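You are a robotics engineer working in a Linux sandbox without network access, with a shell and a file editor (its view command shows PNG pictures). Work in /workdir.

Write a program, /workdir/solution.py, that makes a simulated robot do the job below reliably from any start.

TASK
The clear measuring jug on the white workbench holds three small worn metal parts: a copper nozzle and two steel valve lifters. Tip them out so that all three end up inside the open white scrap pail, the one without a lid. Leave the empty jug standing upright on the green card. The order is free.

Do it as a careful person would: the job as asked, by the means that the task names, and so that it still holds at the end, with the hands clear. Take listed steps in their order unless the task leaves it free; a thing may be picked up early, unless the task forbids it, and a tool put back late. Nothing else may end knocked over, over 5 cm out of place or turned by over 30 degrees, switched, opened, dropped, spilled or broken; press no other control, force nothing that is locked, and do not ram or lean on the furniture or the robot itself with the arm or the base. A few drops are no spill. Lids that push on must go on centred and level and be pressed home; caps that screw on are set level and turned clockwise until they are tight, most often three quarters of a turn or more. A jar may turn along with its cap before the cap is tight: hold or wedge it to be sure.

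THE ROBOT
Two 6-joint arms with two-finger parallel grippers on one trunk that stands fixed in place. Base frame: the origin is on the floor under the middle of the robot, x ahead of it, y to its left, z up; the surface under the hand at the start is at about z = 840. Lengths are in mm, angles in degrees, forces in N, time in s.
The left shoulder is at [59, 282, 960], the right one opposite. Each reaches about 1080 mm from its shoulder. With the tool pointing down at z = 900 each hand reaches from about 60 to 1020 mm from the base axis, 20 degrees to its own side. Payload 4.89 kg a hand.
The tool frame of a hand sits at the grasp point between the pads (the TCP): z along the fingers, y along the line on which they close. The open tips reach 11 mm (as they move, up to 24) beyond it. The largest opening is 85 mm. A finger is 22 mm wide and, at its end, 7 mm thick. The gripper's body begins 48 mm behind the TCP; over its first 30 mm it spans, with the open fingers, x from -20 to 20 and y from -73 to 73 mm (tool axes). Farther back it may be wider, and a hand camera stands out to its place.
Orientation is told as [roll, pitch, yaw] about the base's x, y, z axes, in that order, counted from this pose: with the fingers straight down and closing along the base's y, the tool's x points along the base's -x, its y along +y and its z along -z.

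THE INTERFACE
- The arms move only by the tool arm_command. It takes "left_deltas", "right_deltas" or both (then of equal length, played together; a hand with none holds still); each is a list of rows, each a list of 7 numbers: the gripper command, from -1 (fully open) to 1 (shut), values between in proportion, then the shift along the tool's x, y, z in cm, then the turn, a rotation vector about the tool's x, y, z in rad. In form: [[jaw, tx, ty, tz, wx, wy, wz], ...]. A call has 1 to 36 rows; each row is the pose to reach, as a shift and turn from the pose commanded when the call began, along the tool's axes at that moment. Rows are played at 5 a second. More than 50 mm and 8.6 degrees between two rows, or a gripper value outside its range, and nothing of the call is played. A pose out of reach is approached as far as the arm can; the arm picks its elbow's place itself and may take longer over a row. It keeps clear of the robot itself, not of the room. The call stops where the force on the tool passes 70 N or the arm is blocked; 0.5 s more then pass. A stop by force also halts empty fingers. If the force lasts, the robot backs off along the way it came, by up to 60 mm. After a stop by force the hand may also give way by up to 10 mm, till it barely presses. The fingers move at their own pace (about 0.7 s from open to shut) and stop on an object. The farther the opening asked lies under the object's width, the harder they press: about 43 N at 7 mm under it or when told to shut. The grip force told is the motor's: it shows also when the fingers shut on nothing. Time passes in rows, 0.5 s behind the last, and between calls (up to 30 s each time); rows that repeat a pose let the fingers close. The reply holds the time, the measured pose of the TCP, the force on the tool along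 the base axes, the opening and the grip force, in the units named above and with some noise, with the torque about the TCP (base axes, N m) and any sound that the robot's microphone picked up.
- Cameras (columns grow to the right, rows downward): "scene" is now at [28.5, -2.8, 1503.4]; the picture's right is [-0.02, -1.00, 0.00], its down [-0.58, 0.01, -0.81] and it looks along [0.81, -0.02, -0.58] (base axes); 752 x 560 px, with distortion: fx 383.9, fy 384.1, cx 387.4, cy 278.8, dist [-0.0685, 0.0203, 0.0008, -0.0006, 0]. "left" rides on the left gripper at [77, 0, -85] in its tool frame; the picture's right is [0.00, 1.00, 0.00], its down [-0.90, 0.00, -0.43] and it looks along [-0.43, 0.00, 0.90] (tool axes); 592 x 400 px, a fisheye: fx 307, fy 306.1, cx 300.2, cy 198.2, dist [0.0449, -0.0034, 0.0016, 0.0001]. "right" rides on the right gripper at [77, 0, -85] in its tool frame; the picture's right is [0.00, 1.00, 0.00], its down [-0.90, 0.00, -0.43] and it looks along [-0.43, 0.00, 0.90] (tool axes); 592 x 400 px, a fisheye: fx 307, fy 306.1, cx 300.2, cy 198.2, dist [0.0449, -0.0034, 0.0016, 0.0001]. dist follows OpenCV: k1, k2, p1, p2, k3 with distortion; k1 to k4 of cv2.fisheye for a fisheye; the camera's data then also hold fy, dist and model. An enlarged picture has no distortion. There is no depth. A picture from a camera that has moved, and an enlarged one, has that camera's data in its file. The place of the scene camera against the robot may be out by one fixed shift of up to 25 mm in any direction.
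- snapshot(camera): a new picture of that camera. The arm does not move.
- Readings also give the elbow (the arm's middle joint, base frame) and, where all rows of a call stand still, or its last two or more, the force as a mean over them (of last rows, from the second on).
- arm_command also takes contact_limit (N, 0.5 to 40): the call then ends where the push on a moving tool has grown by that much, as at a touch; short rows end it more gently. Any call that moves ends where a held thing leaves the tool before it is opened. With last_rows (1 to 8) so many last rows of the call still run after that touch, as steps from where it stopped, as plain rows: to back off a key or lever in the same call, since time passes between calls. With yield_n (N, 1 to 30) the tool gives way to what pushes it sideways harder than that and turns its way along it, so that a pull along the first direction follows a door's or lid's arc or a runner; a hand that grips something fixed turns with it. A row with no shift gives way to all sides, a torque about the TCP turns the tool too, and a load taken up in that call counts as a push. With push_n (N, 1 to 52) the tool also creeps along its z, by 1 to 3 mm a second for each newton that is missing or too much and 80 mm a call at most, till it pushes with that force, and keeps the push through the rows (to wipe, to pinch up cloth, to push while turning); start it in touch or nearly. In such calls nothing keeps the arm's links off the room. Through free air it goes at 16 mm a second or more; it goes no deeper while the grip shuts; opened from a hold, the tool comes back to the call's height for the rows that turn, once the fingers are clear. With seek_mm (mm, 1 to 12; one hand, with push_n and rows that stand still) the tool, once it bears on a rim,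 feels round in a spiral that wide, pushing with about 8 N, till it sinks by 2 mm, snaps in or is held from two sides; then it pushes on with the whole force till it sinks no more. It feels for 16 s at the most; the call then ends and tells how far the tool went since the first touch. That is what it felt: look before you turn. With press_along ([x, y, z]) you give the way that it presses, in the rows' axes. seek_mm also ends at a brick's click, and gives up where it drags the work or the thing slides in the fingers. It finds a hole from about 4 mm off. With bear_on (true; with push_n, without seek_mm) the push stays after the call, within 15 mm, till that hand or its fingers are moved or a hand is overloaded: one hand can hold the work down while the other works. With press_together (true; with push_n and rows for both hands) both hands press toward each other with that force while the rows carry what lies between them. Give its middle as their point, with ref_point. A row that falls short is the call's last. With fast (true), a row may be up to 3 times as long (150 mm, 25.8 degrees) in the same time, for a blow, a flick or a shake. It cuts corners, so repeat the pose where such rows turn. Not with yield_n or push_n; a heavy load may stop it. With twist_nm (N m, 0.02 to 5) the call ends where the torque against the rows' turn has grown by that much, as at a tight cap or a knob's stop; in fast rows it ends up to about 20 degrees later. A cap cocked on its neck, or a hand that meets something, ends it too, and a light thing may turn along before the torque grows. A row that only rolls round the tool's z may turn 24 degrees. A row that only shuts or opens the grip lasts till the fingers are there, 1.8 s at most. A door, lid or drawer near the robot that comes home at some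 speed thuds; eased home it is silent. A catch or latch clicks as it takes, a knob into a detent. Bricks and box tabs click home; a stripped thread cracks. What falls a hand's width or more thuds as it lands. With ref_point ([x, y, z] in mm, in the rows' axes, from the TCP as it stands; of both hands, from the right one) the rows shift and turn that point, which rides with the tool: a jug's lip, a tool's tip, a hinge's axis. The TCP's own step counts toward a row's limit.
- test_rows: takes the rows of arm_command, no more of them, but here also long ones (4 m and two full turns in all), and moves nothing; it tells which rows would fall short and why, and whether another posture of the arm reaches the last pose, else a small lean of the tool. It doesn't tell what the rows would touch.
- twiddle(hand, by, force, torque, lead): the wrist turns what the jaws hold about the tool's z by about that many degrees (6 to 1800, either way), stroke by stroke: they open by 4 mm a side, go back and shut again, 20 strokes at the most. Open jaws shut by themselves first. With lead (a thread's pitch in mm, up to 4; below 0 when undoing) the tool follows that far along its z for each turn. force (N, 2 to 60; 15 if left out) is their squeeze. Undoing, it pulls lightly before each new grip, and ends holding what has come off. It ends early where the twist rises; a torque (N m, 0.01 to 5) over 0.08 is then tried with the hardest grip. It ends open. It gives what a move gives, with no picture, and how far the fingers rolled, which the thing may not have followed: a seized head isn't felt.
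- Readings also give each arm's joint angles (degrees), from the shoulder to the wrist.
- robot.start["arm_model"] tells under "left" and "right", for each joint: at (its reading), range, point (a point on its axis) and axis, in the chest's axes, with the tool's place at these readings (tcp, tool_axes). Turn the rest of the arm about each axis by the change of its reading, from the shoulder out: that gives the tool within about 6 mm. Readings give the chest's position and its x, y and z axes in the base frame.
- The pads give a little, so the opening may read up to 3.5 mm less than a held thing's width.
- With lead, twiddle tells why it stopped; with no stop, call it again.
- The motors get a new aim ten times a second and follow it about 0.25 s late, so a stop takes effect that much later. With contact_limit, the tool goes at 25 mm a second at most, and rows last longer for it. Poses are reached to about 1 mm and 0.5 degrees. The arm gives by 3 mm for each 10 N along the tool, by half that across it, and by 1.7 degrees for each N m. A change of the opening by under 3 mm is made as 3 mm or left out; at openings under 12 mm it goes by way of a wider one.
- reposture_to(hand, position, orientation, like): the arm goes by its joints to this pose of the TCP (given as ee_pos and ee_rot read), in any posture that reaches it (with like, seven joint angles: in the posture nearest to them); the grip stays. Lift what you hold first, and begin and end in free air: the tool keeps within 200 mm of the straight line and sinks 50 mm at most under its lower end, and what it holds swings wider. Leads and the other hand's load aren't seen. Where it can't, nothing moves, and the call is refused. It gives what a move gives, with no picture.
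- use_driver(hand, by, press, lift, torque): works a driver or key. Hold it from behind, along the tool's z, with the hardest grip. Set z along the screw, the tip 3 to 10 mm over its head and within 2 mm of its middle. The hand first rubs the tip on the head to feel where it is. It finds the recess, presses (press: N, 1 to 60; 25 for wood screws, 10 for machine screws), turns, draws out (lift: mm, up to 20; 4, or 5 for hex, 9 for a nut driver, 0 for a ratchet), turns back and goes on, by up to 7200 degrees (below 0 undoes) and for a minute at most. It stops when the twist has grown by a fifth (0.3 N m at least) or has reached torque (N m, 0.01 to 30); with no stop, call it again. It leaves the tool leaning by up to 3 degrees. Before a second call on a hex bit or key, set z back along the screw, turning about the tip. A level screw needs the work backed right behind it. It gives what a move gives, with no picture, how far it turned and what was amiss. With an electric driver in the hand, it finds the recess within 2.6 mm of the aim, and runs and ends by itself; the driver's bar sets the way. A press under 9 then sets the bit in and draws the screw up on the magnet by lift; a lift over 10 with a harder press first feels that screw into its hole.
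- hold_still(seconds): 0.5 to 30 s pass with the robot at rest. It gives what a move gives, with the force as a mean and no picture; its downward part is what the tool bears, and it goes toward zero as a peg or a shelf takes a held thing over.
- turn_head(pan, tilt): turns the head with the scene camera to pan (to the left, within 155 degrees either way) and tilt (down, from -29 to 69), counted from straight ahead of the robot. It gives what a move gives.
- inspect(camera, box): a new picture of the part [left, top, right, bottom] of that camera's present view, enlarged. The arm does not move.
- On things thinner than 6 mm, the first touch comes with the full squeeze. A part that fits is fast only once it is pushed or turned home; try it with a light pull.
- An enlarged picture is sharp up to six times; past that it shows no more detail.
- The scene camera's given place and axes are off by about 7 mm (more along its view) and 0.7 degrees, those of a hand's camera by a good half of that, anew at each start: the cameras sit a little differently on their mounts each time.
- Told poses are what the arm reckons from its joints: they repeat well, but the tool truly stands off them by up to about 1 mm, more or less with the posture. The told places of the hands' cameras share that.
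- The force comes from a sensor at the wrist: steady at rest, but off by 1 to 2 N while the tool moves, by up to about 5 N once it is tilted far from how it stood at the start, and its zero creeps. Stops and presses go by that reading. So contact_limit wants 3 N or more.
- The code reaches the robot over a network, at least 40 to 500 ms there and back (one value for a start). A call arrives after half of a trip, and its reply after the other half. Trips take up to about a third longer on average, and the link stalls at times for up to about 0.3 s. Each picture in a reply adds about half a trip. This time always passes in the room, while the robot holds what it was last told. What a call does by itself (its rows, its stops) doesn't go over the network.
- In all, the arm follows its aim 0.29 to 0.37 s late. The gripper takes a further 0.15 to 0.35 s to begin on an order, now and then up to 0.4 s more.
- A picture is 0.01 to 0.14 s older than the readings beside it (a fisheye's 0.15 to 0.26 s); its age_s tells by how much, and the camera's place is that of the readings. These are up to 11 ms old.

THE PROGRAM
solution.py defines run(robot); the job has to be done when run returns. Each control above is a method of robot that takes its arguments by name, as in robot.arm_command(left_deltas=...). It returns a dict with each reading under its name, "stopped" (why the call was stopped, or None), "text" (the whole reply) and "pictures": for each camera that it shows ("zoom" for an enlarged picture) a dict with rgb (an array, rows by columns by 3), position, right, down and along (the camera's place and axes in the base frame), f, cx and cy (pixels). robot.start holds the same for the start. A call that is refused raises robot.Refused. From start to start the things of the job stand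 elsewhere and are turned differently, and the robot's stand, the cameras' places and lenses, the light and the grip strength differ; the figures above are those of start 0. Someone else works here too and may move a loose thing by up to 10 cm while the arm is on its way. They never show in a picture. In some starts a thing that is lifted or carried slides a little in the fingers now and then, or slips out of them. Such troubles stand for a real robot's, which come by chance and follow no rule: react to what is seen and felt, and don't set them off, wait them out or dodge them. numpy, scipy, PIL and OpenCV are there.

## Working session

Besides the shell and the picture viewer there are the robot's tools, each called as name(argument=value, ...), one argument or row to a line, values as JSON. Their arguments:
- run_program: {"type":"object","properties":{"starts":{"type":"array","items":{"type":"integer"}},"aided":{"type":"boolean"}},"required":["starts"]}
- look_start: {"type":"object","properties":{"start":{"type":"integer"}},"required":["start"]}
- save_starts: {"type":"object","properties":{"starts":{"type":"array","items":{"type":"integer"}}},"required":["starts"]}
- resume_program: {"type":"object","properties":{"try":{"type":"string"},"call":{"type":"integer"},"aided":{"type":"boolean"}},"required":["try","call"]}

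Start 0 reads:
time: 0.0
left_ee_pos: [380.2, 283.1, 1329.7]
left_ee_rot: [0.0, -0.1, 0.0]
left_contact_force: [0.0, 0.0, 0.0]
left_torque: [0.0, 0.0, 0.0]
left_finger_gap: 85.1
left_grip_force: 0.1
left_joint angles: [0.5, -15.6, 0.0, 74.6, 59.0, 90.0, 0.5]
left_elbow: [-55.1, 414.2, 1368.9]
right_ee_pos: [386.9, -30.7, 1225.0]
right_ee_rot: [0.0, 0.0, 0.0]
right_contact_force: [0.0, 0.0, 0.0]
right_torque: [0.0, 0.0, 0.0]
right_finger_gap: 85.1
right_grip_force: 0.1
right_joint angles: [34.7, 0.9, 0.0, 77.0, 77.9, 90.0, 34.7]
right_elbow: [61.9, -410.0, 1385.1]
chest position: [-0.0, 0.1, 960.0]
chest axes: [[1.0, 0.0, 0.0], [0.0, 1.0, 0.0], [0.0, 0.0, 1.0]]
head pan, tilt: [-1.4, 35.7]
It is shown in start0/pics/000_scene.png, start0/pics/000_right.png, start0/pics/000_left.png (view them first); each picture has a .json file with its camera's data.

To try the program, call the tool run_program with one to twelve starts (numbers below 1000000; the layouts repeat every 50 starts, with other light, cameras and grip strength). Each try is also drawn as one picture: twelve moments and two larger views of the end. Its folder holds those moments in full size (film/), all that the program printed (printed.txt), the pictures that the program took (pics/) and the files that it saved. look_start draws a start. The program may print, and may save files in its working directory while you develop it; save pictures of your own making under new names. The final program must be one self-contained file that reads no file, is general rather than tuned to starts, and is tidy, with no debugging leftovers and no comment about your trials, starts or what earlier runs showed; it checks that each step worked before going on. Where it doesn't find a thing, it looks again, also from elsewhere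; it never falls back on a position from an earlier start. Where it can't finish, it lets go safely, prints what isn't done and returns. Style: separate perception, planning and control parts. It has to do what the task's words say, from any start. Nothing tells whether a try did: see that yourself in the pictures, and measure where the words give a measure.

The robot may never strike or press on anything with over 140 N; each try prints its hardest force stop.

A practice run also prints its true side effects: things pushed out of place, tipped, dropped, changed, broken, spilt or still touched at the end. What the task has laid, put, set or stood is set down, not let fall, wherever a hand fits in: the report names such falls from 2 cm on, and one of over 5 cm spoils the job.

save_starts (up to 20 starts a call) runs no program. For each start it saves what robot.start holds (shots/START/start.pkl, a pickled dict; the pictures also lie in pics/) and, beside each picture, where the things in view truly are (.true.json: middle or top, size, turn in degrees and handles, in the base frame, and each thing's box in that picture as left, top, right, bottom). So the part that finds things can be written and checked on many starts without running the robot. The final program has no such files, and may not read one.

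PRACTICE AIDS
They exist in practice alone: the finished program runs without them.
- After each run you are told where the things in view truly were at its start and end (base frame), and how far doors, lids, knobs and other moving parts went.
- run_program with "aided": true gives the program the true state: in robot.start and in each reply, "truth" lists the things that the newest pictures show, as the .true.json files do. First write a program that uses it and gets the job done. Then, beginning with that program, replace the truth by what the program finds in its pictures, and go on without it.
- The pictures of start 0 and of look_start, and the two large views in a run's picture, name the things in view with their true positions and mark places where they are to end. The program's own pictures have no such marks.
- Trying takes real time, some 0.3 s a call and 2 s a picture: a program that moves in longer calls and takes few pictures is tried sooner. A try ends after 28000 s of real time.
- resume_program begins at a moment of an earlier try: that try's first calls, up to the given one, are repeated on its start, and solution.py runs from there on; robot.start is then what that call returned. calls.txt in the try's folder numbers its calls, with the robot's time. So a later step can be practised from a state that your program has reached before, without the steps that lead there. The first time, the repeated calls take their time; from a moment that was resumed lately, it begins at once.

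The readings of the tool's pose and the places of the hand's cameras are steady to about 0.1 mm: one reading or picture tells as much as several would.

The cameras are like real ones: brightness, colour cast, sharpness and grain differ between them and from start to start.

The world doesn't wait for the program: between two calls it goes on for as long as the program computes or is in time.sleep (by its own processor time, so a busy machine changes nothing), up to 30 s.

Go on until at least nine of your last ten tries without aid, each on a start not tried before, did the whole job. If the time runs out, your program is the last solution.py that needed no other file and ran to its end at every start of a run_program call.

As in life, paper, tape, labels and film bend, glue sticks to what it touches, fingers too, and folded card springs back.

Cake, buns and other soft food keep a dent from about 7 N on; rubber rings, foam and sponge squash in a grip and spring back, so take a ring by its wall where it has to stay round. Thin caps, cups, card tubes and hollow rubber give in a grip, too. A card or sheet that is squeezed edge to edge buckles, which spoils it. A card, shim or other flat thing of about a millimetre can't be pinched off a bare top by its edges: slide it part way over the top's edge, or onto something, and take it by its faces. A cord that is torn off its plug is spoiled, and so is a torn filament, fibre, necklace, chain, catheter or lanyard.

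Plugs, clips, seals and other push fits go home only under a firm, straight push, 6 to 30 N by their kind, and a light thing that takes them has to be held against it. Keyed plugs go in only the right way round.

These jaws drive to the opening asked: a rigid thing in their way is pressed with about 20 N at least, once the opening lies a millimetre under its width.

```bash
cd /workdir; ls -laR . | head -50; cat start0/pics/*.json; nproc; free -g; python3 -c "import cv2, scipy, numpy; print(cv2.__version__, scipy.__version__, numpy.__version__)"; pip list 2>/dev/null
```

```text
.:
total 16
drwxr-xr-x  4 agent agent 4096 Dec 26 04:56 .
drwxr-xr-x 22 root  root  4096 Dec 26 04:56 ..
drwxr-xr-x  2 agent agent 4096 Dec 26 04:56 pics
drwxr-xr-x  3 agent agent 4096 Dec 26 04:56 start0

./pics:
total 8
drwxr-xr-x 2 agent agent 4096 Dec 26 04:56 .
drwxr-xr-x 4 agent agent 4096 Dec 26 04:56 ..

./start0:
total 12
drwxr-xr-x 3 agent agent 4096 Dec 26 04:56 .
drwxr-xr-x 4 agent agent 4096 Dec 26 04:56 ..
drwxr-xr-x 2 agent agent 4096 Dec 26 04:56 pics

./start0/pics:
total 1304
drwxr-xr-x 2 agent agent   4096 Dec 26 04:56 .
drwxr-xr-x 3 agent agent   4096 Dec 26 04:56 ..
-rw-r--r-- 1 agent agent    271 Jan  1  1970 000_left.json
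-rw-r--r-- 1 agent agent 324070 Jan  1  1970 000_left.png
-rw-r--r-- 1 agent agent    270 Jan  1  1970 000_right.json
-rw-r--r-- 1 agent agent 315754 Jan  1  1970 000_right.png
-rw-r--r-- 1 agent agent    272 Jan  1  1970 000_scene.json
-rw-r--r-- 1 agent agent 663808 Jan  1  1970 000_scene.png
{"position": [303.8, 283.3, 1414.1], "right": [0.0016, 1.0, -0.0006], "down": [0.9022, -0.0012, 0.4313], "along": [0.4313, -0.0012, -0.9022], "f": 307.0, "cx": 300.2, "cy": 198.2, "fy": 306.1, "dist": [0.0449, -0.0034, 0.0016, 0.0001], "model": "fisheye", "age_s": 0.221}{"position": [309.6, -30.5, 1309.6], "right": [0.0011, 1.0, -0.0002], "down": [0.9025, -0.0008, 0.4308], "along": [0.4308, -0.0006, -0.9025], "f": 307.0, "cx": 300.2, "cy": 198.2, "fy": 306.1, "dist": [0.0449, -0.0034, 0.0016, 0.0001], "model": "fisheye", "age_s": 0.19}{"position": [28.5, -2.8, 1503.4], "right": [-0.024, -0.9997, 0.0], "down": [-0.5837, 0.014, -0.8119], "along": [0.8116, -0.0195, -0.5839], "f": 383.9, "cx": 387.4, "cy": 278.8, "fy": 384.1, "dist": [-0.0685, 0.0203, 0.0008, -0.0006, 0], "model": "radial", "age_s": 0.018}2
               total        used        free      shared  buff/cache   available
Mem:               3           0           3           0           0           3
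Swap:              0           0           0
4.12.0 1.16.1 2.3.5
```

View /workdir/start0/pics/000_scene.png

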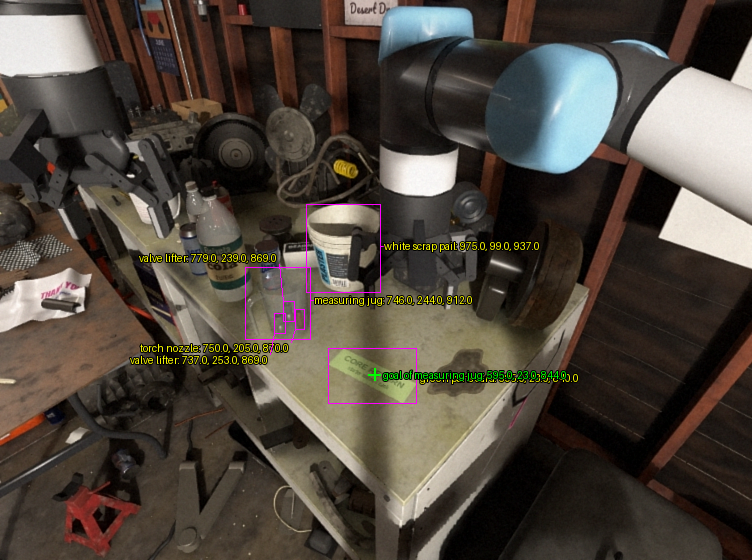

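View /workdir/start0/pics/000_right.png

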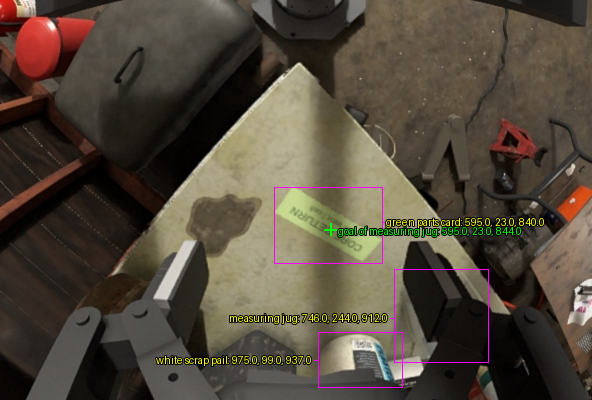

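View /workdir/start0/pics/000_left.png

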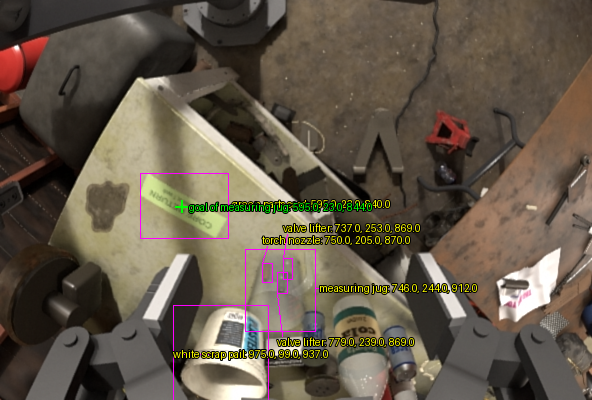

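save_starts(
  starts=[0,1,2,3,4,5,6,7,8,9,10,11,12,13,14,15,16,17,18,19],
)

```text
shots/0: start.pkl, pics/000_scene.true.json, pics/000_right.true.json, pics/000_left.true.json
shots/1: start.pkl, pics/000_scene.true.json, pics/000_right.true.json, pics/000_left.true.json
shots/2: start.pkl, pics/000_scene.true.json, pics/000_right.true.json, pics/000_left.true.json
shots/3: start.pkl, pics/000_scene.true.json, pics/000_right.true.json, pics/000_left.true.json
shots/4: start.pkl, pics/000_scene.true.json, pics/000_right.true.json, pics/000_left.true.json
shots/5: start.pkl, pics/000_scene.true.json, pics/000_right.true.json, pics/000_left.true.json
shots/6: start.pkl, pics/000_scene.true.json, pics/000_right.true.json, pics/000_left.true.json
shots/7: start.pkl, pics/000_scene.true.json, pics/000_right.true.json, pics/000_left.true.json
shots/8: start.pkl, pics/000_scene.true.json, pics/000_right.true.json, pics/000_left.true.json
shots/9: start.pkl, pics/000_scene.true.json, pics/000_right.true.json, pics/000_left.true.json
shots/10: start.pkl, pics/000_scene.true.json, pics/000_right.true.json, pics/000_left.true.json
shots/11: start.pkl, pics/000_scene.true.json, pics/000_right.true.json, pics/000_left.true.json
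shots/12: start.pkl, pics/000_scene.true.json, pics/000_right.true.json, pics/000_left.true.json
shots/13: start.pkl, pics/000_scene.true.json, pics/000_right.true.json, pics/000_left.true.json
shots/14: start.pkl, pics/000_scene.true.json, pics/000_right.true.json, pics/000_left.true.json
shots/15: start.pkl, pics/000_scene.true.json, pics/000_right.true.json, pics/000_left.true.json
shots/16: start.pkl, pics/000_scene.true.json, pics/000_right.true.json, pics/000_left.true.json
shots/17: start.pkl, pics/000_scene.true.json, pics/000_right.true.json, pics/000_left.true.json
shots/18: start.pkl, pics/000_scene.true.json, pics/000_right.true.json, pics/000_left.true.json
shots/19: start.pkl, pics/000_scene.true.json, pics/000_right.true.json, pics/000_left.true.json
```

```bash
cd /workdir; ls -R shots/0; cat shots/0/pics/000_scene.true.json; echo; python3 -c "
import pickle
d=pickle.load(open('shots/0/start.pkl','rb'))
for k,v in d.items():
    if k=='pictures':
        for c,p in v.items(): print(c,{a:(b if a!='rgb' else b.shape) for a,b in p.items()})
    else: print(k,':',v)
"
```

```text
shots/0:
pics
start.pkl

shots/0/pics:
000_left.json
000_left.png
000_left.true.json
000_right.json
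000_right.png
000_right.true.json
000_scene.json
000_scene.png
000_scene.true.json
{"time_s": 0.0, "things": [{"name": "torch nozzle", "centre": [750.0, 205.0, 870.0], "size": [18.0, 17.0, 52.0], "yaw": -45.0, "tilt": 0, "foot_top_z": [844.0, 896.0], "box": [295, 309, 304, 329]}, {"name": "white scrap pail", "centre": [975.0, 99.0, 937.0], "size": [200.0, 190.0, 195.0], "yaw": -117.0, "tilt": 0, "foot_top_z": [840.0, 1035.0], "box": [306, 204, 380, 292]}, {"name": "valve lifter", "centre": [737.0, 253.0, 869.0], "size": [21.0, 20.0, 50.0], "yaw": -45.0, "tilt": 0, "foot_top_z": [844.0, 894.0], "box": [274, 313, 285, 333]}, {"name": "valve lifter", "centre": [779.0, 239.0, 869.0], "size": [21.0, 20.0, 50.0], "yaw": -45.0, "tilt": 0, "foot_top_z": [844.0, 894.0], "box": [283, 301, 294, 321]}, {"name": "measuring jug", "centre": [746.0, 244.0, 912.0], "size": [173.0, 120.0, 145.0], "yaw": 135.0, "tilt": 0, "foot_top_z": [840.0, 985.0], "handles": [[689.0, 301.0, 920.0]], "box": [245, 267, 310, 339]}, {"name": "green parts card", "centre": [595.0, 23.0, 840.0], "size": [200.0, 60.0, 1.0], "yaw": -123.0, "tilt": 0, "foot_top_z": [840.0, 841.0], "box": [328, 348, 416, 403]}]}
stopped : None
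text : time: 0.0
left_ee_pos: [380.2, 283.1, 1329.7]
left_ee_rot: [0.0, -0.1, 0.0]
left_contact_force: [0.0, 0.0, 0.0]
left_torque: [0.0, 0.0, 0.0]
left_finger_gap: 85.1
left_grip_force: 0.1
left_joint angles: [0.5, -15.6, 0.0, 74.6, 59.0, 90.0, 0.5]
left_elbow: [-55.1, 414.2, 1368.9]
right_ee_pos: [386.9, -30.7, 1225.0]
right_ee_rot: [0.0, 0.0, 0.0]
right_contact_force: [0.0, 0.0, 0.0]
right_torque: [0.0, 0.0, 0.0]
right_finger_gap: 85.1
right_grip_force: 0.1
right_joint angles: [34.7, 0.9, 0.0, 77.0, 77.9, 90.0, 34.7]
right_elbow: [61.9, -410.0, 1385.1]
chest position: [-0.0, 0.1, 960.0]
chest axes: [[1.0, 0.0, 0.0], [0.0, 1.0, 0.0], [0.0, 0.0, 1.0]]
head pan, tilt: [-1.4, 35.7]
time : 0.0
left_ee_pos : [380.2, 283.1, 1329.7]
left_ee_rot : [0.0, -0.1, 0.0]
left_contact_force : [0.0, 0.0, 0.0]
left_torque : [0.0, 0.0, 0.0]
left_finger_gap : 85.1
left_grip_force : 0.1
left_joint angles : [0.5, -15.6, 0.0, 74.6, 59.0, 90.0, 0.5]
left_elbow : [-55.1, 414.2, 1368.9]
right_ee_pos : [386.9, -30.7, 1225.0]
right_ee_rot : [0.0, 0.0, 0.0]
right_contact_force : [0.0, 0.0, 0.0]
right_torque : [0.0, 0.0, 0.0]
right_finger_gap : 85.1
right_grip_force : 0.1
right_joint angles : [34.7, 0.9, 0.0, 77.0, 77.9, 90.0, 34.7]
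right_elbow : [61.9, -410.0, 1385.1]
chest position : [-0.0, 0.1, 960.0]
chest axes : [[1.0, 0.0, 0.0], [0.0, 1.0, 0.0], [0.0, 0.0, 1.0]]
head pan, tilt : [-1.4, 35.7]
scene {'position': array([  28.5,   -2.8, 1503.4]), 'right': array([-0.024 , -0.9997,  0.    ]), 'down': array([-0.5837,  0.014 , -0.8119]), 'along': array([ 0.8116, -0.0195, -0.5839]), 'f': 383.9, 'cx': 387.4, 'cy': 278.8, 'fy': 384.1, 'dist': array([-0.0685,  0.0203,  0.0008, -0.0006,  0.    ]), 'model': 'radial', 'age_s': 0.018, 'rgb': (560, 752, 3)}
right {'position': array([ 309.6,  -30.5, 1309.6]), 'right': array([ 1.1e-03,  1.0e+00, -2.0e-04]), 'down': array([ 9.025e-01, -8.000e-04,  4.308e-01]), 'along': array([ 4.308e-01, -6.000e-04, -9.025e-01]), 'f': 307.0, 'cx': 300.2, 'cy': 198.2, 'fy': 306.1, 'dist': array([ 0.0449, -0.0034,  0.0016,  0.0001]), 'model': 'fisheye', 'age_s': 0.19, 'rgb': (400, 592, 3)}
left {'position': array([ 303.8,  283.3, 1414.1]), 'right': array([ 1.6e-03,  1.0e+00, -6.0e-04]), 'down': array([ 0.9022, -0.0012,  0.4313]), 'along': array([ 0.4313, -0.0012, -0.9022]), 'f': 307.0, 'cx': 300.2, 'cy': 198.2, 'fy': 306.1, 'dist': array([ 0.0449, -0.0034,  0.0016,  0.0001]), 'model': 'fisheye', 'age_s': 0.221, 'rgb': (400, 592, 3)}
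arm_model : {'left': {'at': [0.48, -15.63, 0.0, 74.56, 58.98, 89.98, 0.46], 'range': [[-170.0, 170.0], [-95.0, 112.0], [0.0, 0.0], [2.0, 164.0], [-66.0, 273.0], [-170.0, 170.0], [-175.0, 175.0]], 'point': [[60.0, 420.0, 0.0], [58.8, 282.0, 0.0], [58.8, 282.0, 0.0], [-54.6, 414.0, 409.3], [281.2, 411.1, 611.6], [280.1, 284.1, 611.6], [380.2, 283.3, 511.7]], 'axis': [[0.0, 0.0, -1.0], [0.0084, 1.0, 0.0], [0.0, 0.0, 0.0], [0.0084, 1.0, 0.0], [-0.0084, -1.0, 0.0], [1.0, -0.0084, 0.0009], [-0.0009, 0.0003, 1.0]], 'slides': [False, False, False, False, False, False, False], 'tcp': [380.3, 283.2, 369.6], 'tool_axes': [[-1.0, 0.0004, -0.0009], [0.0004, 1.0, -0.0003], [0.0009, -0.0003, -1.0]]}, 'right': {'at': [34.69, 0.93, 0.0, 76.97, 77.92, 90.0, 34.69], 'range': [[-170.0, 170.0], [-95.0, 112.0], [0.0, 0.0], [2.0, 164.0], [-66.0, 273.0], [-170.0, 170.0], [-175.0, 175.0]], 'point': [[60.0, -420.0, 0.0], [-18.5, -306.5, 0.0], [-18.5, -306.5, 0.0], [61.7, -410.3, 424.9], [376.9, -192.2, 507.1], [304.6, -87.7, 507.1], [386.8, -30.8, 407.1]], 'axis': [[0.0, 0.0, 1.0], [-0.5691, 0.8223, 0.0], [0.0, 0.0, 0.0], [-0.5691, 0.8223, 0.0], [0.5691, -0.8223, 0.0], [-0.8223, -0.5691, -0.0003], [0.0003, 0.0002, -1.0]], 'slides': [False, False, False, False, False, False, False], 'tcp': [386.9, -30.8, 265.1], 'tool_axes': [[-1.0, 0.0, -0.0003], [0.0, 1.0, 0.0002], [0.0003, 0.0002, -1.0]]}}
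```

View /workdir/shots/0/pics/000_scene.png

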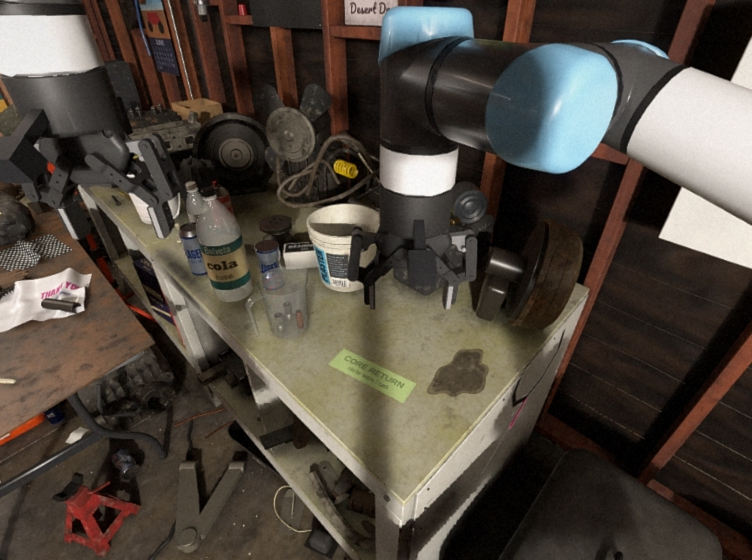

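save_starts(
  starts=[20,21,22,23,24,25,26,27,28,29,30,31,32,33,34],
)

```text
shots/20: start.pkl, pics/000_scene.true.json, pics/000_right.true.json, pics/000_left.true.json
shots/21: start.pkl, pics/000_scene.true.json, pics/000_right.true.json, pics/000_left.true.json
shots/22: start.pkl, pics/000_scene.true.json, pics/000_right.true.json, pics/000_left.true.json
shots/23: start.pkl, pics/000_scene.true.json, pics/000_right.true.json, pics/000_left.true.json
shots/24: start.pkl, pics/000_scene.true.json, pics/000_right.true.json, pics/000_left.true.json
shots/25: start.pkl, pics/000_scene.true.json, pics/000_right.true.json, pics/000_left.true.json
shots/26: start.pkl, pics/000_scene.true.json, pics/000_right.true.json, pics/000_left.true.json
shots/27: start.pkl, pics/000_scene.true.json, pics/000_right.true.json, pics/000_left.true.json
shots/28: start.pkl, pics/000_scene.true.json, pics/000_right.true.json, pics/000_left.true.json
shots/29: start.pkl, pics/000_scene.true.json, pics/000_right.true.json, pics/000_left.true.json
shots/30: start.pkl, pics/000_scene.true.json, pics/000_right.true.json, pics/000_left.true.json
shots/31: start.pkl, pics/000_scene.true.json, pics/000_right.true.json, pics/000_left.true.json
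shots/32: start.pkl, pics/000_scene.true.json, pics/000_right.true.json, pics/000_left.true.json
shots/33: start.pkl, pics/000_scene.true.json, pics/000_right.true.json, pics/000_left.true.json
shots/34: start.pkl, pics/000_scene.true.json, pics/000_right.true.json, pics/000_left.true.json
```

```bash
cd /workdir; cat > tab.py <<'E'
import pickle,json,glob,os
import numpy as np
for s in sorted(int(x) for x in os.listdir('shots')):
    d=pickle.load(open(f'shots/{s}/start.pkl','rb'))
    T={}
    for c in ['scene','left','right']:
        f=f'shots/{s}/pics/000_{c}.true.json'
        if not os.path.exists(f): continue
        for t in json.load(open(f))['things']:
            T[(t['name'],tuple(t['centre']))]=t
    o=f"{s:2d} L{d['left_ee_pos']} {d['left_ee_rot']} R{d['right_ee_pos']} {d['right_ee_rot']} head{d['head pan, tilt']} chest{d['chest position']}\n"
    for (n,c),t in sorted(T.items()):
        if 'lifter' in n or 'nozzle' in n: continue
        o+=f"     {n[:14]} {[int(x) for x in c]} {[int(x) for x in t['size']]} y{t['yaw']:.0f} {t.get('handles','')}"
    print(o)
E
python3 tab.py
```

```text
 0 L[380.2, 283.1, 1329.7] [0.0, -0.1, 0.0] R[386.9, -30.7, 1225.0] [0.0, 0.0, 0.0] head[-1.4, 35.7] chest[-0.0, 0.1, 960.0]
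     green parts ca [595, 23, 840] [200, 60, 1] y-123      measuring jug [746, 244, 912] [173, 120, 145] y135 [[689.0, 301.0, 920.0]]     white scrap pa [975, 99, 937] [200, 190, 195] y-117 
 1 L[392.7, 266.3, 1291.8] [0.0, 0.0, 0.0] R[379.2, -82.7, 1264.9] [0.2, 0.0, 0.1] head[-6.7, 39.1] chest[0.1, -0.1, 960.0]
     green parts ca [536, -1, 840] [200, 60, 1] y5      measuring jug [711, 209, 912] [173, 120, 145] y135 [[654.0, 265.0, 920.0]]     white scrap pa [940, 64, 937] [200, 190, 195] y-117 
 2 L[411.2, 237.6, 1274.0] [-0.1, -0.1, -0.1] R[385.1, -46.9, 1225.0] [0.0, 0.0, 0.1] head[1.6, 43.9] chest[0.2, 0.1, 960.1]
     green parts ca [675, -39, 840] [200, 60, 1] y64      measuring jug [711, 209, 912] [173, 120, 145] y135 [[654.0, 265.0, 920.0]]     white scrap pa [940, 64, 937] [200, 190, 195] y-117 
 3 L[332.1, 201.5, 1322.4] [0.0, 0.0, 0.1] R[381.9, -67.6, 1283.4] [0.0, 0.0, 0.0] head[-4.7, 36.7] chest[0.2, 0.1, 960.0]
     green parts ca [575, -92, 840] [200, 60, 1] y74      measuring jug [711, 209, 912] [173, 120, 145] y135 [[654.0, 265.0, 920.0]]     white scrap pa [940, 64, 937] [200, 190, 195] y-117 
 4 L[383.8, 278.6, 1313.9] [0.0, 0.1, 0.0] R[382.0, -68.8, 1225.0] [0.0, 0.0, 0.0] head[-0.2, 39.7] chest[-0.1, 0.1, 960.1]
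     green parts ca [558, 60, 840] [200, 60, 1] y79      measuring jug [746, 173, 912] [173, 120, 145] y135 [[689.0, 230.0, 920.0]]     white scrap pa [975, 28, 937] [200, 190, 195] y-117 
 5 L[379.5, 285.7, 1344.3] [0.0, 0.1, 0.1] R[382.8, -64.1, 1275.9] [0.0, 0.0, 0.0] head[10.4, 42.3] chest[0.0, -0.2, 959.9]
     green parts ca [573, 42, 840] [200, 60, 1] y60      measuring jug [782, 208, 912] [173, 120, 145] y135 [[725.0, 265.0, 920.0]]     white scrap pa [1011, 64, 937] [200, 190, 195] y-117 
 6 L[385.1, 277.1, 1340.0] [0.0, 0.0, 0.1] R[379.2, -83.4, 1268.9] [0.2, 0.0, 0.0] head[13.6, 42.2] chest[-0.0, -0.0, 960.1]
     green parts ca [500, 76, 840] [200, 60, 1] y57      measuring jug [711, 209, 912] [173, 120, 145] y135 [[654.0, 265.0, 920.0]]     white scrap pa [940, 64, 937] [200, 190, 195] y-117 
 7 L[421.6, 369.7, 1294.2] [0.1, 0.0, 0.1] R[384.6, -54.6, 1225.1] [0.0, 0.0, 0.0] head[10.7, 41.1] chest[-0.0, -0.1, 960.0]
     green parts ca [786, 57, 840] [200, 60, 1] y43      measuring jug [746, 244, 912] [173, 120, 145] y135 [[689.0, 301.0, 920.0]]     white scrap pa [975, 99, 937] [200, 190, 195] y-117 
 8 L[437.9, 349.6, 1260.1] [0.0, 0.0, 0.0] R[379.1, -84.0, 1282.1] [0.0, 0.1, 0.0] head[-2.0, 43.0] chest[0.1, 0.0, 959.9]
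     black bottle c [856, 382, 1152] [31, 31, 16] y-82      green parts ca [617, -21, 840] [200, 60, 1] y-178      measuring jug [711, 208, 912] [173, 120, 145] y135 [[654.0, 265.0, 920.0]]     white scrap pa [940, 64, 937] [200, 190, 195] y-117 
 9 L[395.8, 261.4, 1280.1] [0.0, 0.0, 0.0] R[379.2, -82.9, 1271.3] [0.2, 0.0, 0.1] head[0.3, 44.0] chest[-0.1, 0.1, 960.0]
     green parts ca [619, -24, 840] [200, 60, 1] y88      measuring jug [711, 209, 912] [173, 120, 145] y135 [[654.0, 265.0, 920.0]]     white scrap pa [940, 64, 937] [200, 190, 195] y-117 
10 L[337.1, 192.8, 1317.9] [-0.1, -0.1, 0.0] R[382.0, -68.2, 1294.7] [0.0, 0.0, 0.0] head[0.5, 34.5] chest[0.0, -0.0, 959.9]
     green parts ca [580, 27, 840] [200, 60, 1] y143      measuring jug [746, 173, 912] [173, 120, 145] y135 [[689.0, 230.0, 920.0]]     white scrap pa [975, 28, 937] [200, 190, 195] y-117 
11 L[330.5, 204.5, 1322.7] [0.0, -0.1, 0.0] R[384.5, -51.6, 1224.9] [0.0, 0.0, 0.0] head[13.3, 39.4] chest[0.0, -0.0, 960.1]
     green parts ca [610, -101, 840] [200, 60, 1] y-171      measuring jug [711, 208, 912] [173, 120, 145] y135 [[654.0, 265.0, 920.0]]     white scrap pa [940, 64, 937] [200, 190, 195] y-117 
12 L[451.9, 332.1, 1276.1] [0.0, 0.1, 0.1] R[372.4, -108.7, 1281.8] [0.0, 0.0, 0.0] head[-1.5, 35.6] chest[-0.0, 0.1, 959.8]
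     green parts ca [536, -17, 840] [200, 60, 1] y-141      measuring jug [746, 173, 912] [173, 120, 145] y135 [[689.0, 230.0, 920.0]]     white scrap pa [975, 28, 937] [200, 190, 195] y-117 
13 L[333.8, 196.2, 1305.8] [0.0, -0.1, -0.1] R[382.4, -67.8, 1265.0] [0.1, 0.0, 0.0] head[0.9, 40.2] chest[0.1, -0.2, 960.1]
     green parts ca [593, 58, 840] [200, 60, 1] y-72      measuring jug [711, 209, 912] [173, 120, 145] y135 [[654.0, 265.0, 920.0]]     white scrap pa [940, 64, 937] [200, 190, 195] y-117 
14 L[329.2, 205.6, 1335.5] [0.0, 0.1, 0.0] R[383.6, -59.2, 1285.0] [0.0, 0.0, 0.1] head[10.7, 39.3] chest[0.0, -0.1, 959.9]
     green parts ca [473, 37, 840] [200, 60, 1] y66      measuring jug [711, 208, 912] [173, 120, 145] y135 [[654.0, 265.0, 920.0]]     white scrap pa [940, 64, 937] [200, 190, 195] y-117 
15 L[387.0, 274.5, 1306.2] [0.0, 0.0, 0.1] R[451.0, -147.6, 1225.4] [0.0, -0.1, 0.0] head[-8.7, 46.1] chest[0.1, 0.1, 960.1]
     green parts ca [655, -117, 840] [200, 60, 1] y125      measuring jug [746, 173, 912] [173, 120, 145] y135 [[689.0, 230.0, 920.0]]     white scrap pa [975, 29, 937] [200, 190, 195] y-117 
16 L[331.6, 201.9, 1338.6] [0.0, 0.0, 0.0] R[382.2, -69.9, 1256.0] [0.0, 0.0, 0.0] head[8.7, 40.9] chest[-0.2, 0.1, 960.0]
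     green parts ca [580, 76, 840] [200, 60, 1] y-87      measuring jug [711, 208, 912] [173, 120, 145] y135 [[654.0, 265.0, 920.0]]     white scrap pa [940, 64, 937] [200, 190, 195] y-117 
17 L[356.0, 312.2, 1336.6] [-0.1, -0.2, -0.2] R[382.8, -63.9, 1225.0] [0.0, 0.0, 0.0] head[0.4, 41.4] chest[-0.1, -0.0, 960.1]
     green parts ca [534, 41, 840] [200, 60, 1] y-158      measuring jug [746, 244, 912] [173, 120, 145] y135 [[689.0, 301.0, 920.0]]     white scrap pa [975, 99, 937] [200, 190, 195] y-117 
18 L[341.3, 182.8, 1302.5] [0.0, 0.0, 0.0] R[383.0, -61.5, 1300.8] [0.0, 0.0, 0.1] head[12.9, 34.9] chest[-0.0, -0.1, 959.9]
     green parts ca [731, 12, 840] [200, 60, 1] y-53      measuring jug [711, 209, 912] [173, 120, 145] y135 [[654.0, 265.0, 920.0]]     white scrap pa [940, 64, 937] [200, 190, 195] y-117 
19 L[478.9, 291.7, 1256.8] [-0.1, 0.0, 0.1] R[380.0, -79.2, 1306.6] [0.0, 0.0, 0.0] head[5.2, 41.3] chest[-0.2, -0.1, 960.0]
     black bottle c [856, 382, 1152] [31, 31, 16] y-82      green parts ca [570, 16, 840] [200, 60, 1] y102      measuring jug [711, 208, 912] [173, 120, 145] y135 [[654.0, 265.0, 920.0]]     white scrap pa [940, 64, 937] [200, 190, 195] y-117 
20 L[436.8, 351.2, 1266.0] [0.0, 0.0, 0.0] R[457.6, -124.9, 1224.6] [0.0, 0.0, 0.0] head[-4.6, 42.2] chest[0.2, 0.2, 960.1]
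     green parts ca [685, -46, 840] [200, 60, 1] y15      measuring jug [746, 244, 912] [173, 120, 145] y135 [[689.0, 301.0, 920.0]]     white scrap pa [975, 99, 937] [200, 190, 195] y-117 
21 L[489.9, 273.0, 1249.3] [-0.3, 0.0, 0.1] R[454.3, -136.7, 1225.0] [0.0, 0.0, -0.1] head[4.3, 31.6] chest[-0.0, 0.2, 960.0]
     green parts ca [618, 20, 840] [200, 60, 1] y-153      measuring jug [711, 208, 912] [173, 120, 145] y135 [[654.0, 265.0, 920.0]]     white scrap pa [940, 64, 937] [200, 190, 195] y-117 
22 L[408.0, 240.7, 1292.8] [-0.4, 0.2, 0.2] R[382.4, -66.4, 1224.6] [-0.1, 0.0, -0.1] head[9.0, 43.7] chest[-0.0, 0.1, 959.8]
     green parts ca [553, 13, 840] [200, 60, 1] y-87      measuring jug [746, 173, 912] [173, 120, 145] y135 [[689.0, 230.0, 920.0]]     white scrap pa [975, 28, 937] [200, 190, 195] y-117 
23 L[371.8, 294.4, 1349.5] [0.0, 0.1, 0.1] R[455.9, -130.6, 1225.2] [0.0, -0.1, 0.0] head[-5.8, 45.5] chest[0.1, 0.0, 960.1]
     green parts ca [549, -38, 840] [200, 60, 1] y-156      measuring jug [711, 209, 912] [173, 120, 145] y135 [[654.0, 265.0, 920.0]]     white scrap pa [940, 64, 937] [200, 190, 195] y-117 
24 L[321.8, 217.3, 1342.5] [0.0, 0.0, 0.0] R[381.0, -74.8, 1280.7] [0.0, 0.0, 0.0] head[-5.4, 39.9] chest[-0.0, 0.1, 960.0]
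     green parts ca [593, 14, 840] [200, 60, 1] y-28      measuring jug [746, 244, 912] [173, 120, 145] y135 [[689.0, 301.0, 920.0]]     white scrap pa [975, 99, 937] [200, 190, 195] y-117 
25 L[405.6, 246.0, 1297.6] [0.0, 0.0, 0.1] R[376.2, -94.1, 1300.7] [0.1, 0.0, 0.1] head[15.4, 40.0] chest[-0.1, 0.1, 960.0]
     green parts ca [588, 88, 840] [200, 60, 1] y55      measuring jug [746, 244, 912] [173, 120, 145] y135 [[689.0, 301.0, 920.0]]     white scrap pa [975, 99, 937] [200, 190, 195] y-117 
26 L[316.1, 225.0, 1329.4] [0.0, 0.0, 0.1] R[455.9, -133.8, 1224.7] [0.0, -0.1, 0.0] head[19.8, 43.2] chest[0.0, 0.1, 960.1]
     green parts ca [629, -47, 840] [200, 60, 1] y-76      measuring jug [746, 244, 912] [173, 120, 145] y135 [[689.0, 301.0, 920.0]]     white scrap pa [975, 99, 937] [200, 190, 195] y-117 
27 L[329.5, 204.9, 1335.7] [0.0, 0.1, 0.0] R[372.6, -108.8, 1280.7] [0.2, -0.1, 0.0] head[19.0, 42.8] chest[-0.1, 0.0, 960.0]
     green parts ca [596, 21, 840] [200, 60, 1] y175      measuring jug [746, 173, 912] [173, 120, 145] y135 [[689.0, 230.0, 920.0]]     white scrap pa [975, 29, 937] [200, 190, 195] y-117 
28 L[419.1, 221.7, 1257.7] [0.0, 0.0, 0.0] R[367.8, -124.9, 1305.9] [0.0, -0.1, 0.0] head[6.1, 44.7] chest[0.1, 0.0, 959.9]
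     green parts ca [607, -51, 840] [200, 60, 1] y108      measuring jug [746, 173, 912] [173, 120, 145] y135 [[689.0, 230.0, 920.0]]     white scrap pa [975, 29, 937] [200, 190, 195] y-117 
29 L[396.1, 260.6, 1298.4] [0.0, 0.0, 0.0] R[384.9, -46.6, 1224.9] [0.0, 0.0, 0.1] head[16.0, 37.2] chest[-0.0, 0.0, 960.1]
     green parts ca [614, 52, 840] [200, 60, 1] y96      measuring jug [711, 209, 912] [173, 120, 145] y135 [[654.0, 265.0, 920.0]]     white scrap pa [940, 64, 937] [200, 190, 195] y-117 
30 L[463.1, 316.7, 1261.6] [0.0, -0.1, 0.2] R[455.4, -134.3, 1224.5] [0.0, 0.1, 0.0] head[16.1, 33.0] chest[0.1, 0.0, 959.9]
     black bottle c [856, 382, 1152] [31, 31, 16] y-82      green parts ca [611, -91, 840] [200, 60, 1] y-66      measuring jug [711, 208, 912] [173, 120, 145] y135 [[654.0, 265.0, 920.0]]     white scrap pa [940, 64, 937] [200, 190, 195] y-117 
31 L[453.7, 329.5, 1267.8] [0.0, 0.0, 0.0] R[385.3, -47.4, 1275.2] [0.0, 0.0, 0.0] head[27.0, 48.3] chest[0.0, 0.1, 959.9]
     green parts ca [535, 49, 840] [200, 60, 1] y149      measuring jug [746, 244, 912] [173, 120, 145] y135 [[689.0, 301.0, 920.0]]     white scrap pa [975, 99, 937] [200, 190, 195] y-117 
32 L[462.3, 317.3, 1272.9] [0.0, 0.0, 0.0] R[375.9, -96.1, 1262.1] [0.1, 0.0, 0.0] head[19.5, 45.6] chest[0.1, -0.0, 959.9]
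     black bottle c [856, 382, 1152] [31, 31, 16] y-82      green parts ca [598, 19, 840] [200, 60, 1] y-109      measuring jug [711, 208, 912] [173, 120, 145] y135 [[654.0, 265.0, 920.0]]     white scrap pa [940, 64, 937] [200, 190, 195] y-117 
33 L[423.8, 214.4, 1247.8] [0.0, -0.1, 0.1] R[450.2, -150.0, 1224.8] [0.0, 0.0, 0.0] head[1.2, 35.9] chest[-0.1, 0.1, 960.2]
     green parts ca [644, 28, 840] [200, 60, 1] y138      measuring jug [746, 173, 912] [173, 120, 145] y135 [[689.0, 230.0, 920.0]]     white scrap pa [975, 29, 937] [200, 190, 195] y-117 
34 L[385.9, 276.7, 1285.9] [0.0, 0.0, 0.0] R[381.5, -70.0, 1300.9] [0.0, 0.0, 0.0] head[8.1, 39.1] chest[0.1, -0.1, 960.1]
     green parts ca [548, 25, 840] [200, 60, 1] y-106      measuring jug [746, 173, 912] [173, 120, 145] y135 [[689.0, 230.0, 920.0]]     white scrap pa [975, 28, 937] [200, 190, 195] y-117 
```

```bash
cd /workdir; cat > mont.py <<'E'
import sys,cv2,numpy as np
def mont(files,out,cols=3,scale=1.0,crop=None):
    ims=[]
    for f in files:
        im=cv2.imread(f) if isinstance(f,str) else f
        if crop: im=im[crop[1]:crop[3],crop[0]:crop[2]]
        if scale!=1: im=cv2.resize(im,None,fx=scale,fy=scale,interpolation=cv2.INTER_AREA if scale<1 else cv2.INTER_CUBIC)
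        ims.append(im)
    h=max(i.shape[0] for i in ims); w=max(i.shape[1] for i in ims)
    rows=(len(ims)+cols-1)//cols
    M=np.zeros((rows*h,cols*w,3),np.uint8)
    for k,im in enumerate(ims):
        r,c=divmod(k,cols); M[r*h:r*h+im.shape[0],c*w:c*w+im.shape[1]]=im
    cv2.imwrite(out,M)
if __name__=='__main__':
    mont(sys.argv[4:],sys.argv[1],int(sys.argv[2]),float(sys.argv[3]))
E
mkdir -p v; python3 mont.py v/m1.png 3 0.8 $(for s in 1 2 3 5 6 7 15 26 31; do echo shots/$s/pics/000_scene.png; done); cat shots/1/pics/000_scene.true.json; echo; cat shots/2/pics/000_scene.true.json
```

```text
{"time_s": 0.0, "things": [{"name": "torch nozzle", "centre": [714.0, 170.0, 870.0], "size": [18.0, 17.0, 52.0], "yaw": -45.0, "tilt": 0, "foot_top_z": [844.0, 896.0], "box": [275, 298, 285, 318]}, {"name": "white scrap pail", "centre": [940.0, 64.0, 937.0], "size": [200.0, 190.0, 195.0], "yaw": -117.0, "tilt": 0, "foot_top_z": [840.0, 1035.0], "box": [278, 189, 354, 277]}, {"name": "valve lifter", "centre": [701.0, 218.0, 869.0], "size": [21.0, 20.0, 50.0], "yaw": -45.0, "tilt": 0, "foot_top_z": [844.0, 894.0], "box": [252, 303, 265, 323]}, {"name": "valve lifter", "centre": [744.0, 204.0, 869.0], "size": [21.0, 20.0, 50.0], "yaw": -45.0, "tilt": 0, "foot_top_z": [844.0, 894.0], "box": [261, 291, 274, 311]}, {"name": "measuring jug", "centre": [711.0, 209.0, 912.0], "size": [173.0, 120.0, 145.0], "yaw": 135.0, "tilt": 0, "foot_top_z": [840.0, 985.0], "handles": [[654.0, 265.0, 920.0]], "box": [222, 255, 290, 329]}, {"name": "green parts card", "centre": [536.0, -1.0, 840.0], "size": [200.0, 60.0, 1.0], "yaw": 5.0, "tilt": 0, "foot_top_z": [840.0, 841.0], "box": [333, 331, 372, 408]}]}
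{"time_s": 0.0, "things": [{"name": "torch nozzle", "centre": [714.0, 170.0, 870.0], "size": [18.0, 17.0, 52.0], "yaw": -45.0, "tilt": 0, "foot_top_z": [844.0, 896.0], "box": [329, 262, 337, 279]}, {"name": "white scrap pail", "centre": [940.0, 64.0, 937.0], "size": [200.0, 190.0, 195.0], "yaw": -117.0, "tilt": 0, "foot_top_z": [840.0, 1035.0], "box": [337, 169, 397, 247]}, {"name": "valve lifter", "centre": [701.0, 218.0, 869.0], "size": [21.0, 20.0, 50.0], "yaw": -45.0, "tilt": 0, "foot_top_z": [844.0, 894.0], "box": [311, 265, 320, 282]}, {"name": "valve lifter", "centre": [744.0, 204.0, 869.0], "size": [21.0, 20.0, 50.0], "yaw": -45.0, "tilt": 0, "foot_top_z": [844.0, 894.0], "box": [318, 255, 327, 273]}, {"name": "measuring jug", "centre": [711.0, 209.0, 912.0], "size": [173.0, 120.0, 145.0], "yaw": 135.0, "tilt": 0, "foot_top_z": [840.0, 985.0], "handles": [[654.0, 265.0, 920.0]], "box": [286, 225, 341, 288]}, {"name": "green parts card", "centre": [675.0, -39.0, 840.0], "size": [200.0, 60.0, 1.0], "yaw": 64.0, "tilt": 0, "foot_top_z": [840.0, 841.0], "box": [368, 272, 440, 306]}]}
```

View /workdir/v/m1.png

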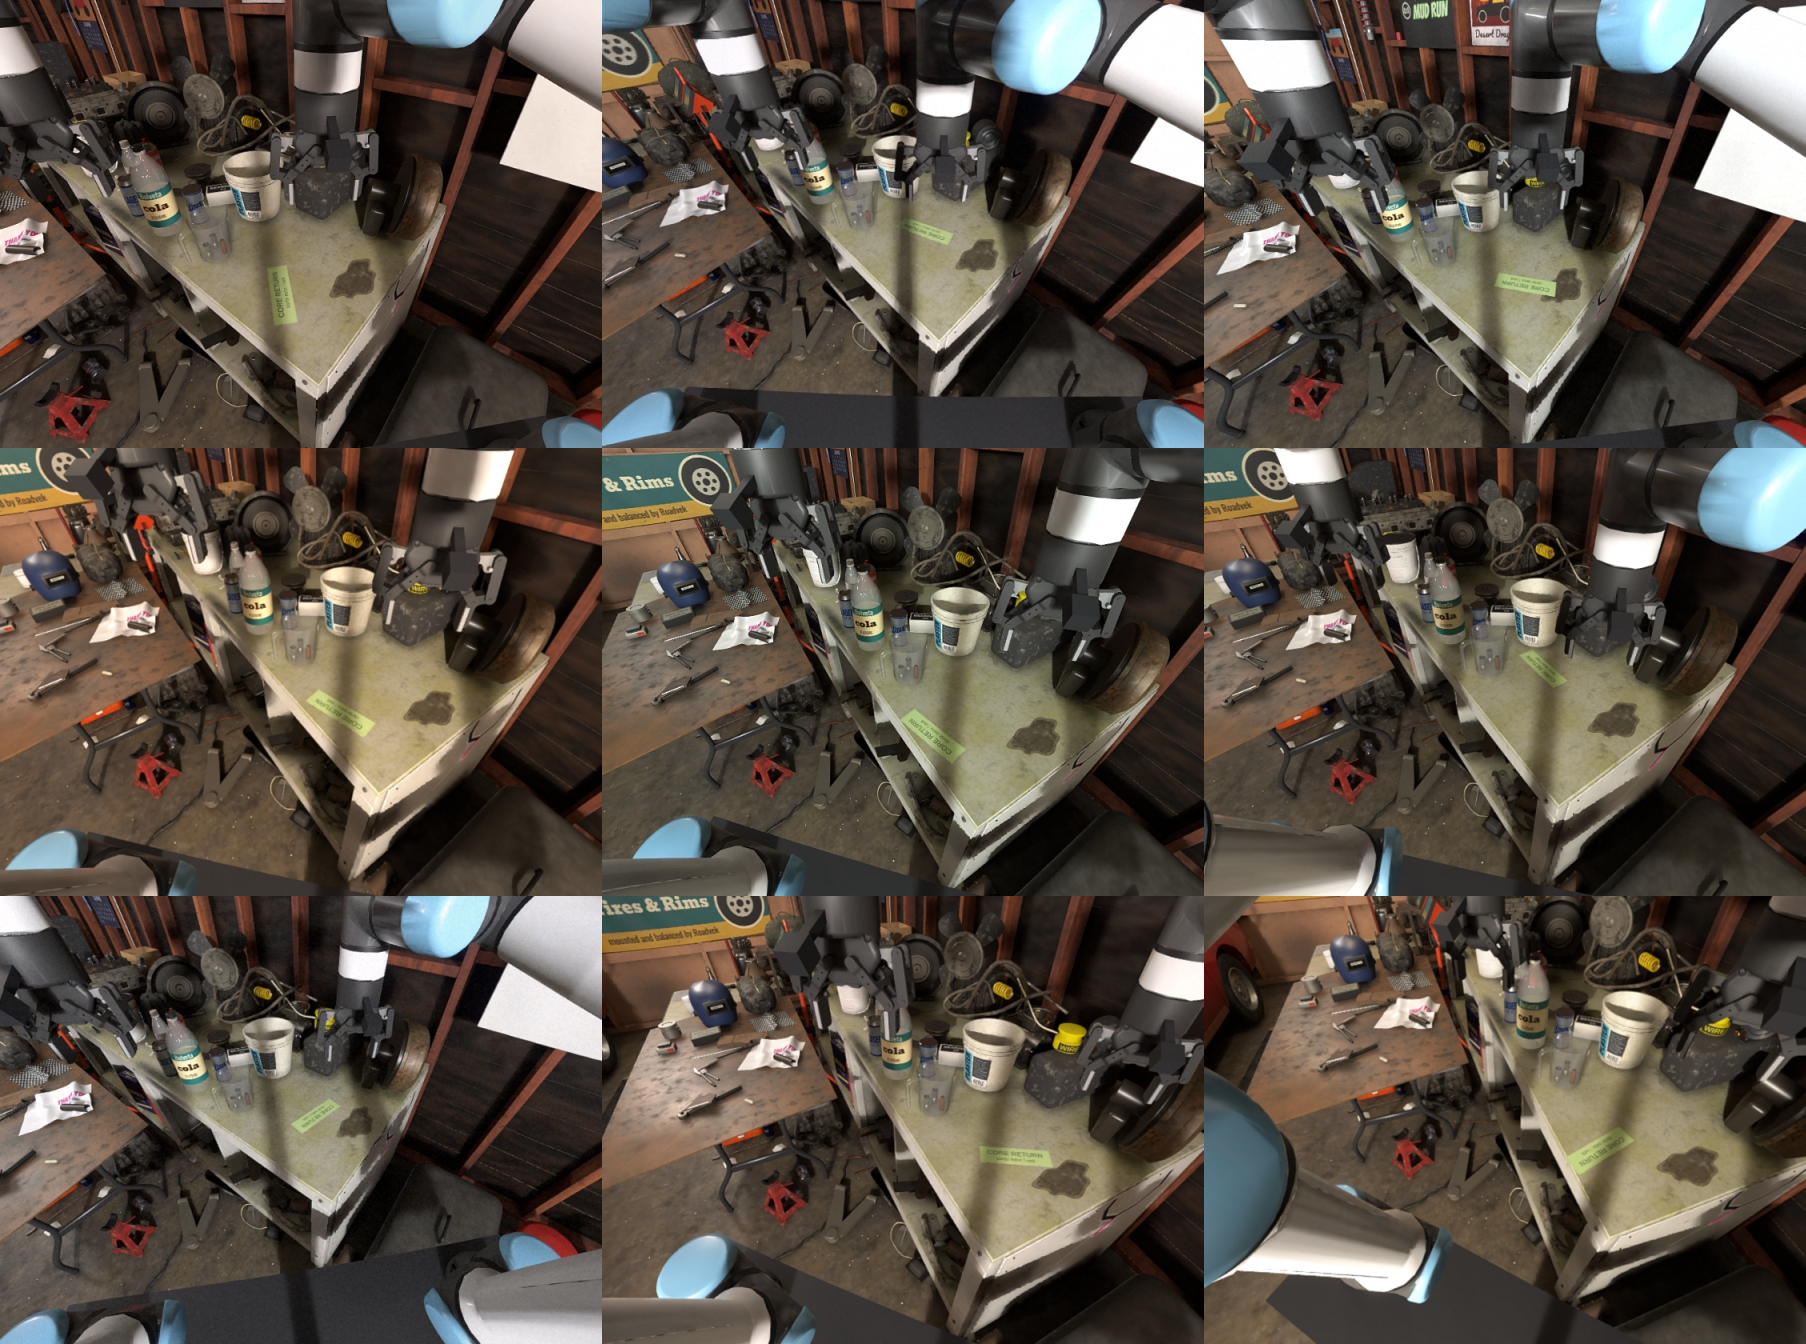

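```bash
cd /workdir; mkdir -p dev; cat > dev/base.py <<'E'
import numpy as np, cv2, pickle
from scipy.spatial.transform import Rotation as Rot
R0=np.diag([-1.,1.,-1.])
def unit(v):
    v=np.asarray(v,float); return v/np.linalg.norm(v)
def rot_of(rpy): return Rot.from_euler('xyz',rpy,degrees=True).as_matrix()@R0
def rpy_of(R): return Rot.from_matrix(R@R0).as_euler('xyz',degrees=True)
def about(axis,deg): return Rot.from_rotvec(unit(axis)*np.radians(deg)).as_matrix()
class Arm:
    def __init__(s,robot,side):
        s.r=robot; s.side=side; s.last=robot.start; s.jaw=-1.
    def pose(s):
        return np.array(s.last[s.side+'_ee_pos']),rot_of(s.last[s.side+'_ee_rot'])
    def rows(s,poses,jaw):
        p0,Ra=s.pose()
        return [[jaw,*(Ra.T@(p-p0)/10),*Rot.from_matrix(Ra.T@R).as_rotvec()] for p,R in poses]
    def path(s,way,mm=40,deg=7):
        p0,Ra=s.pose(); out=[]
        for p,R in way:
            p=np.array(p,float)
            rv=Rot.from_matrix(Ra.T@R).as_rotvec()
            n=int(max(1,np.ceil(np.linalg.norm(p-p0)/mm),np.ceil(np.degrees(np.linalg.norm(rv))/deg)))
            out+=[(p0+(p-p0)*k/n,Ra@Rot.from_rotvec(rv*k/n).as_matrix()) for k in range(1,n+1)]
            p0,Ra=p,R
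        return out
    def go(s,way,jaw=None,mm=40,deg=7,**kw):
        if jaw is not None: s.jaw=jaw
        P=s.path(way,mm,deg)
        while P:
            s.last=s.r.arm_command(**{s.side+'_deltas':[[float(x) for x in r] for r in s.rows(P[:36],s.jaw)]},**kw)
            P=P[36:]
            if s.last['stopped']: print('STOPPED',s.last['stopped']); break
        return s.last
def thing(rep,name):
    return [t for t in rep['truth'] if name in t['name']]
E
cat > dev/e1.py <<'E'
def run(robot):
    print(robot.start['truth'])
    L=Arm(robot,'left'); Rr=Arm(robot,'right')
    r=Rr.go([((330,-430,1300),R0)])
    print(r['text']); print(r.keys(), r['pictures'].keys())
    r=robot.snapshot(camera='scene')
    print(r['text'])
    robot.inspect(camera='scene',box=[215,245,340,345])
    robot.inspect(camera='scene',box=[280,185,405,300])
    L.last=robot.hold_still(seconds=0.5)
    r=L.go([((620,260,1250),R0)]); 
    robot.snapshot(camera='left')
    r=L.go([((700,235,1120),R0)]); 
    robot.snapshot(camera='left')
    r=L.go([((640,235,1120),R0),((600,200,1020),rot_of([0,-35,0]))]); 
    robot.snapshot(camera='left')
    print(r['text'])
    r=L.go([((620,120,1020),rot_of([0,-35,45]))]); 
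    robot.snapshot(camera='left')
    r=robot.inspect(camera='left',box=[150,80,450,380])
    print(r['text'])
E
cat dev/base.py dev/e1.py > solution.py
```

```text
(no output)
```

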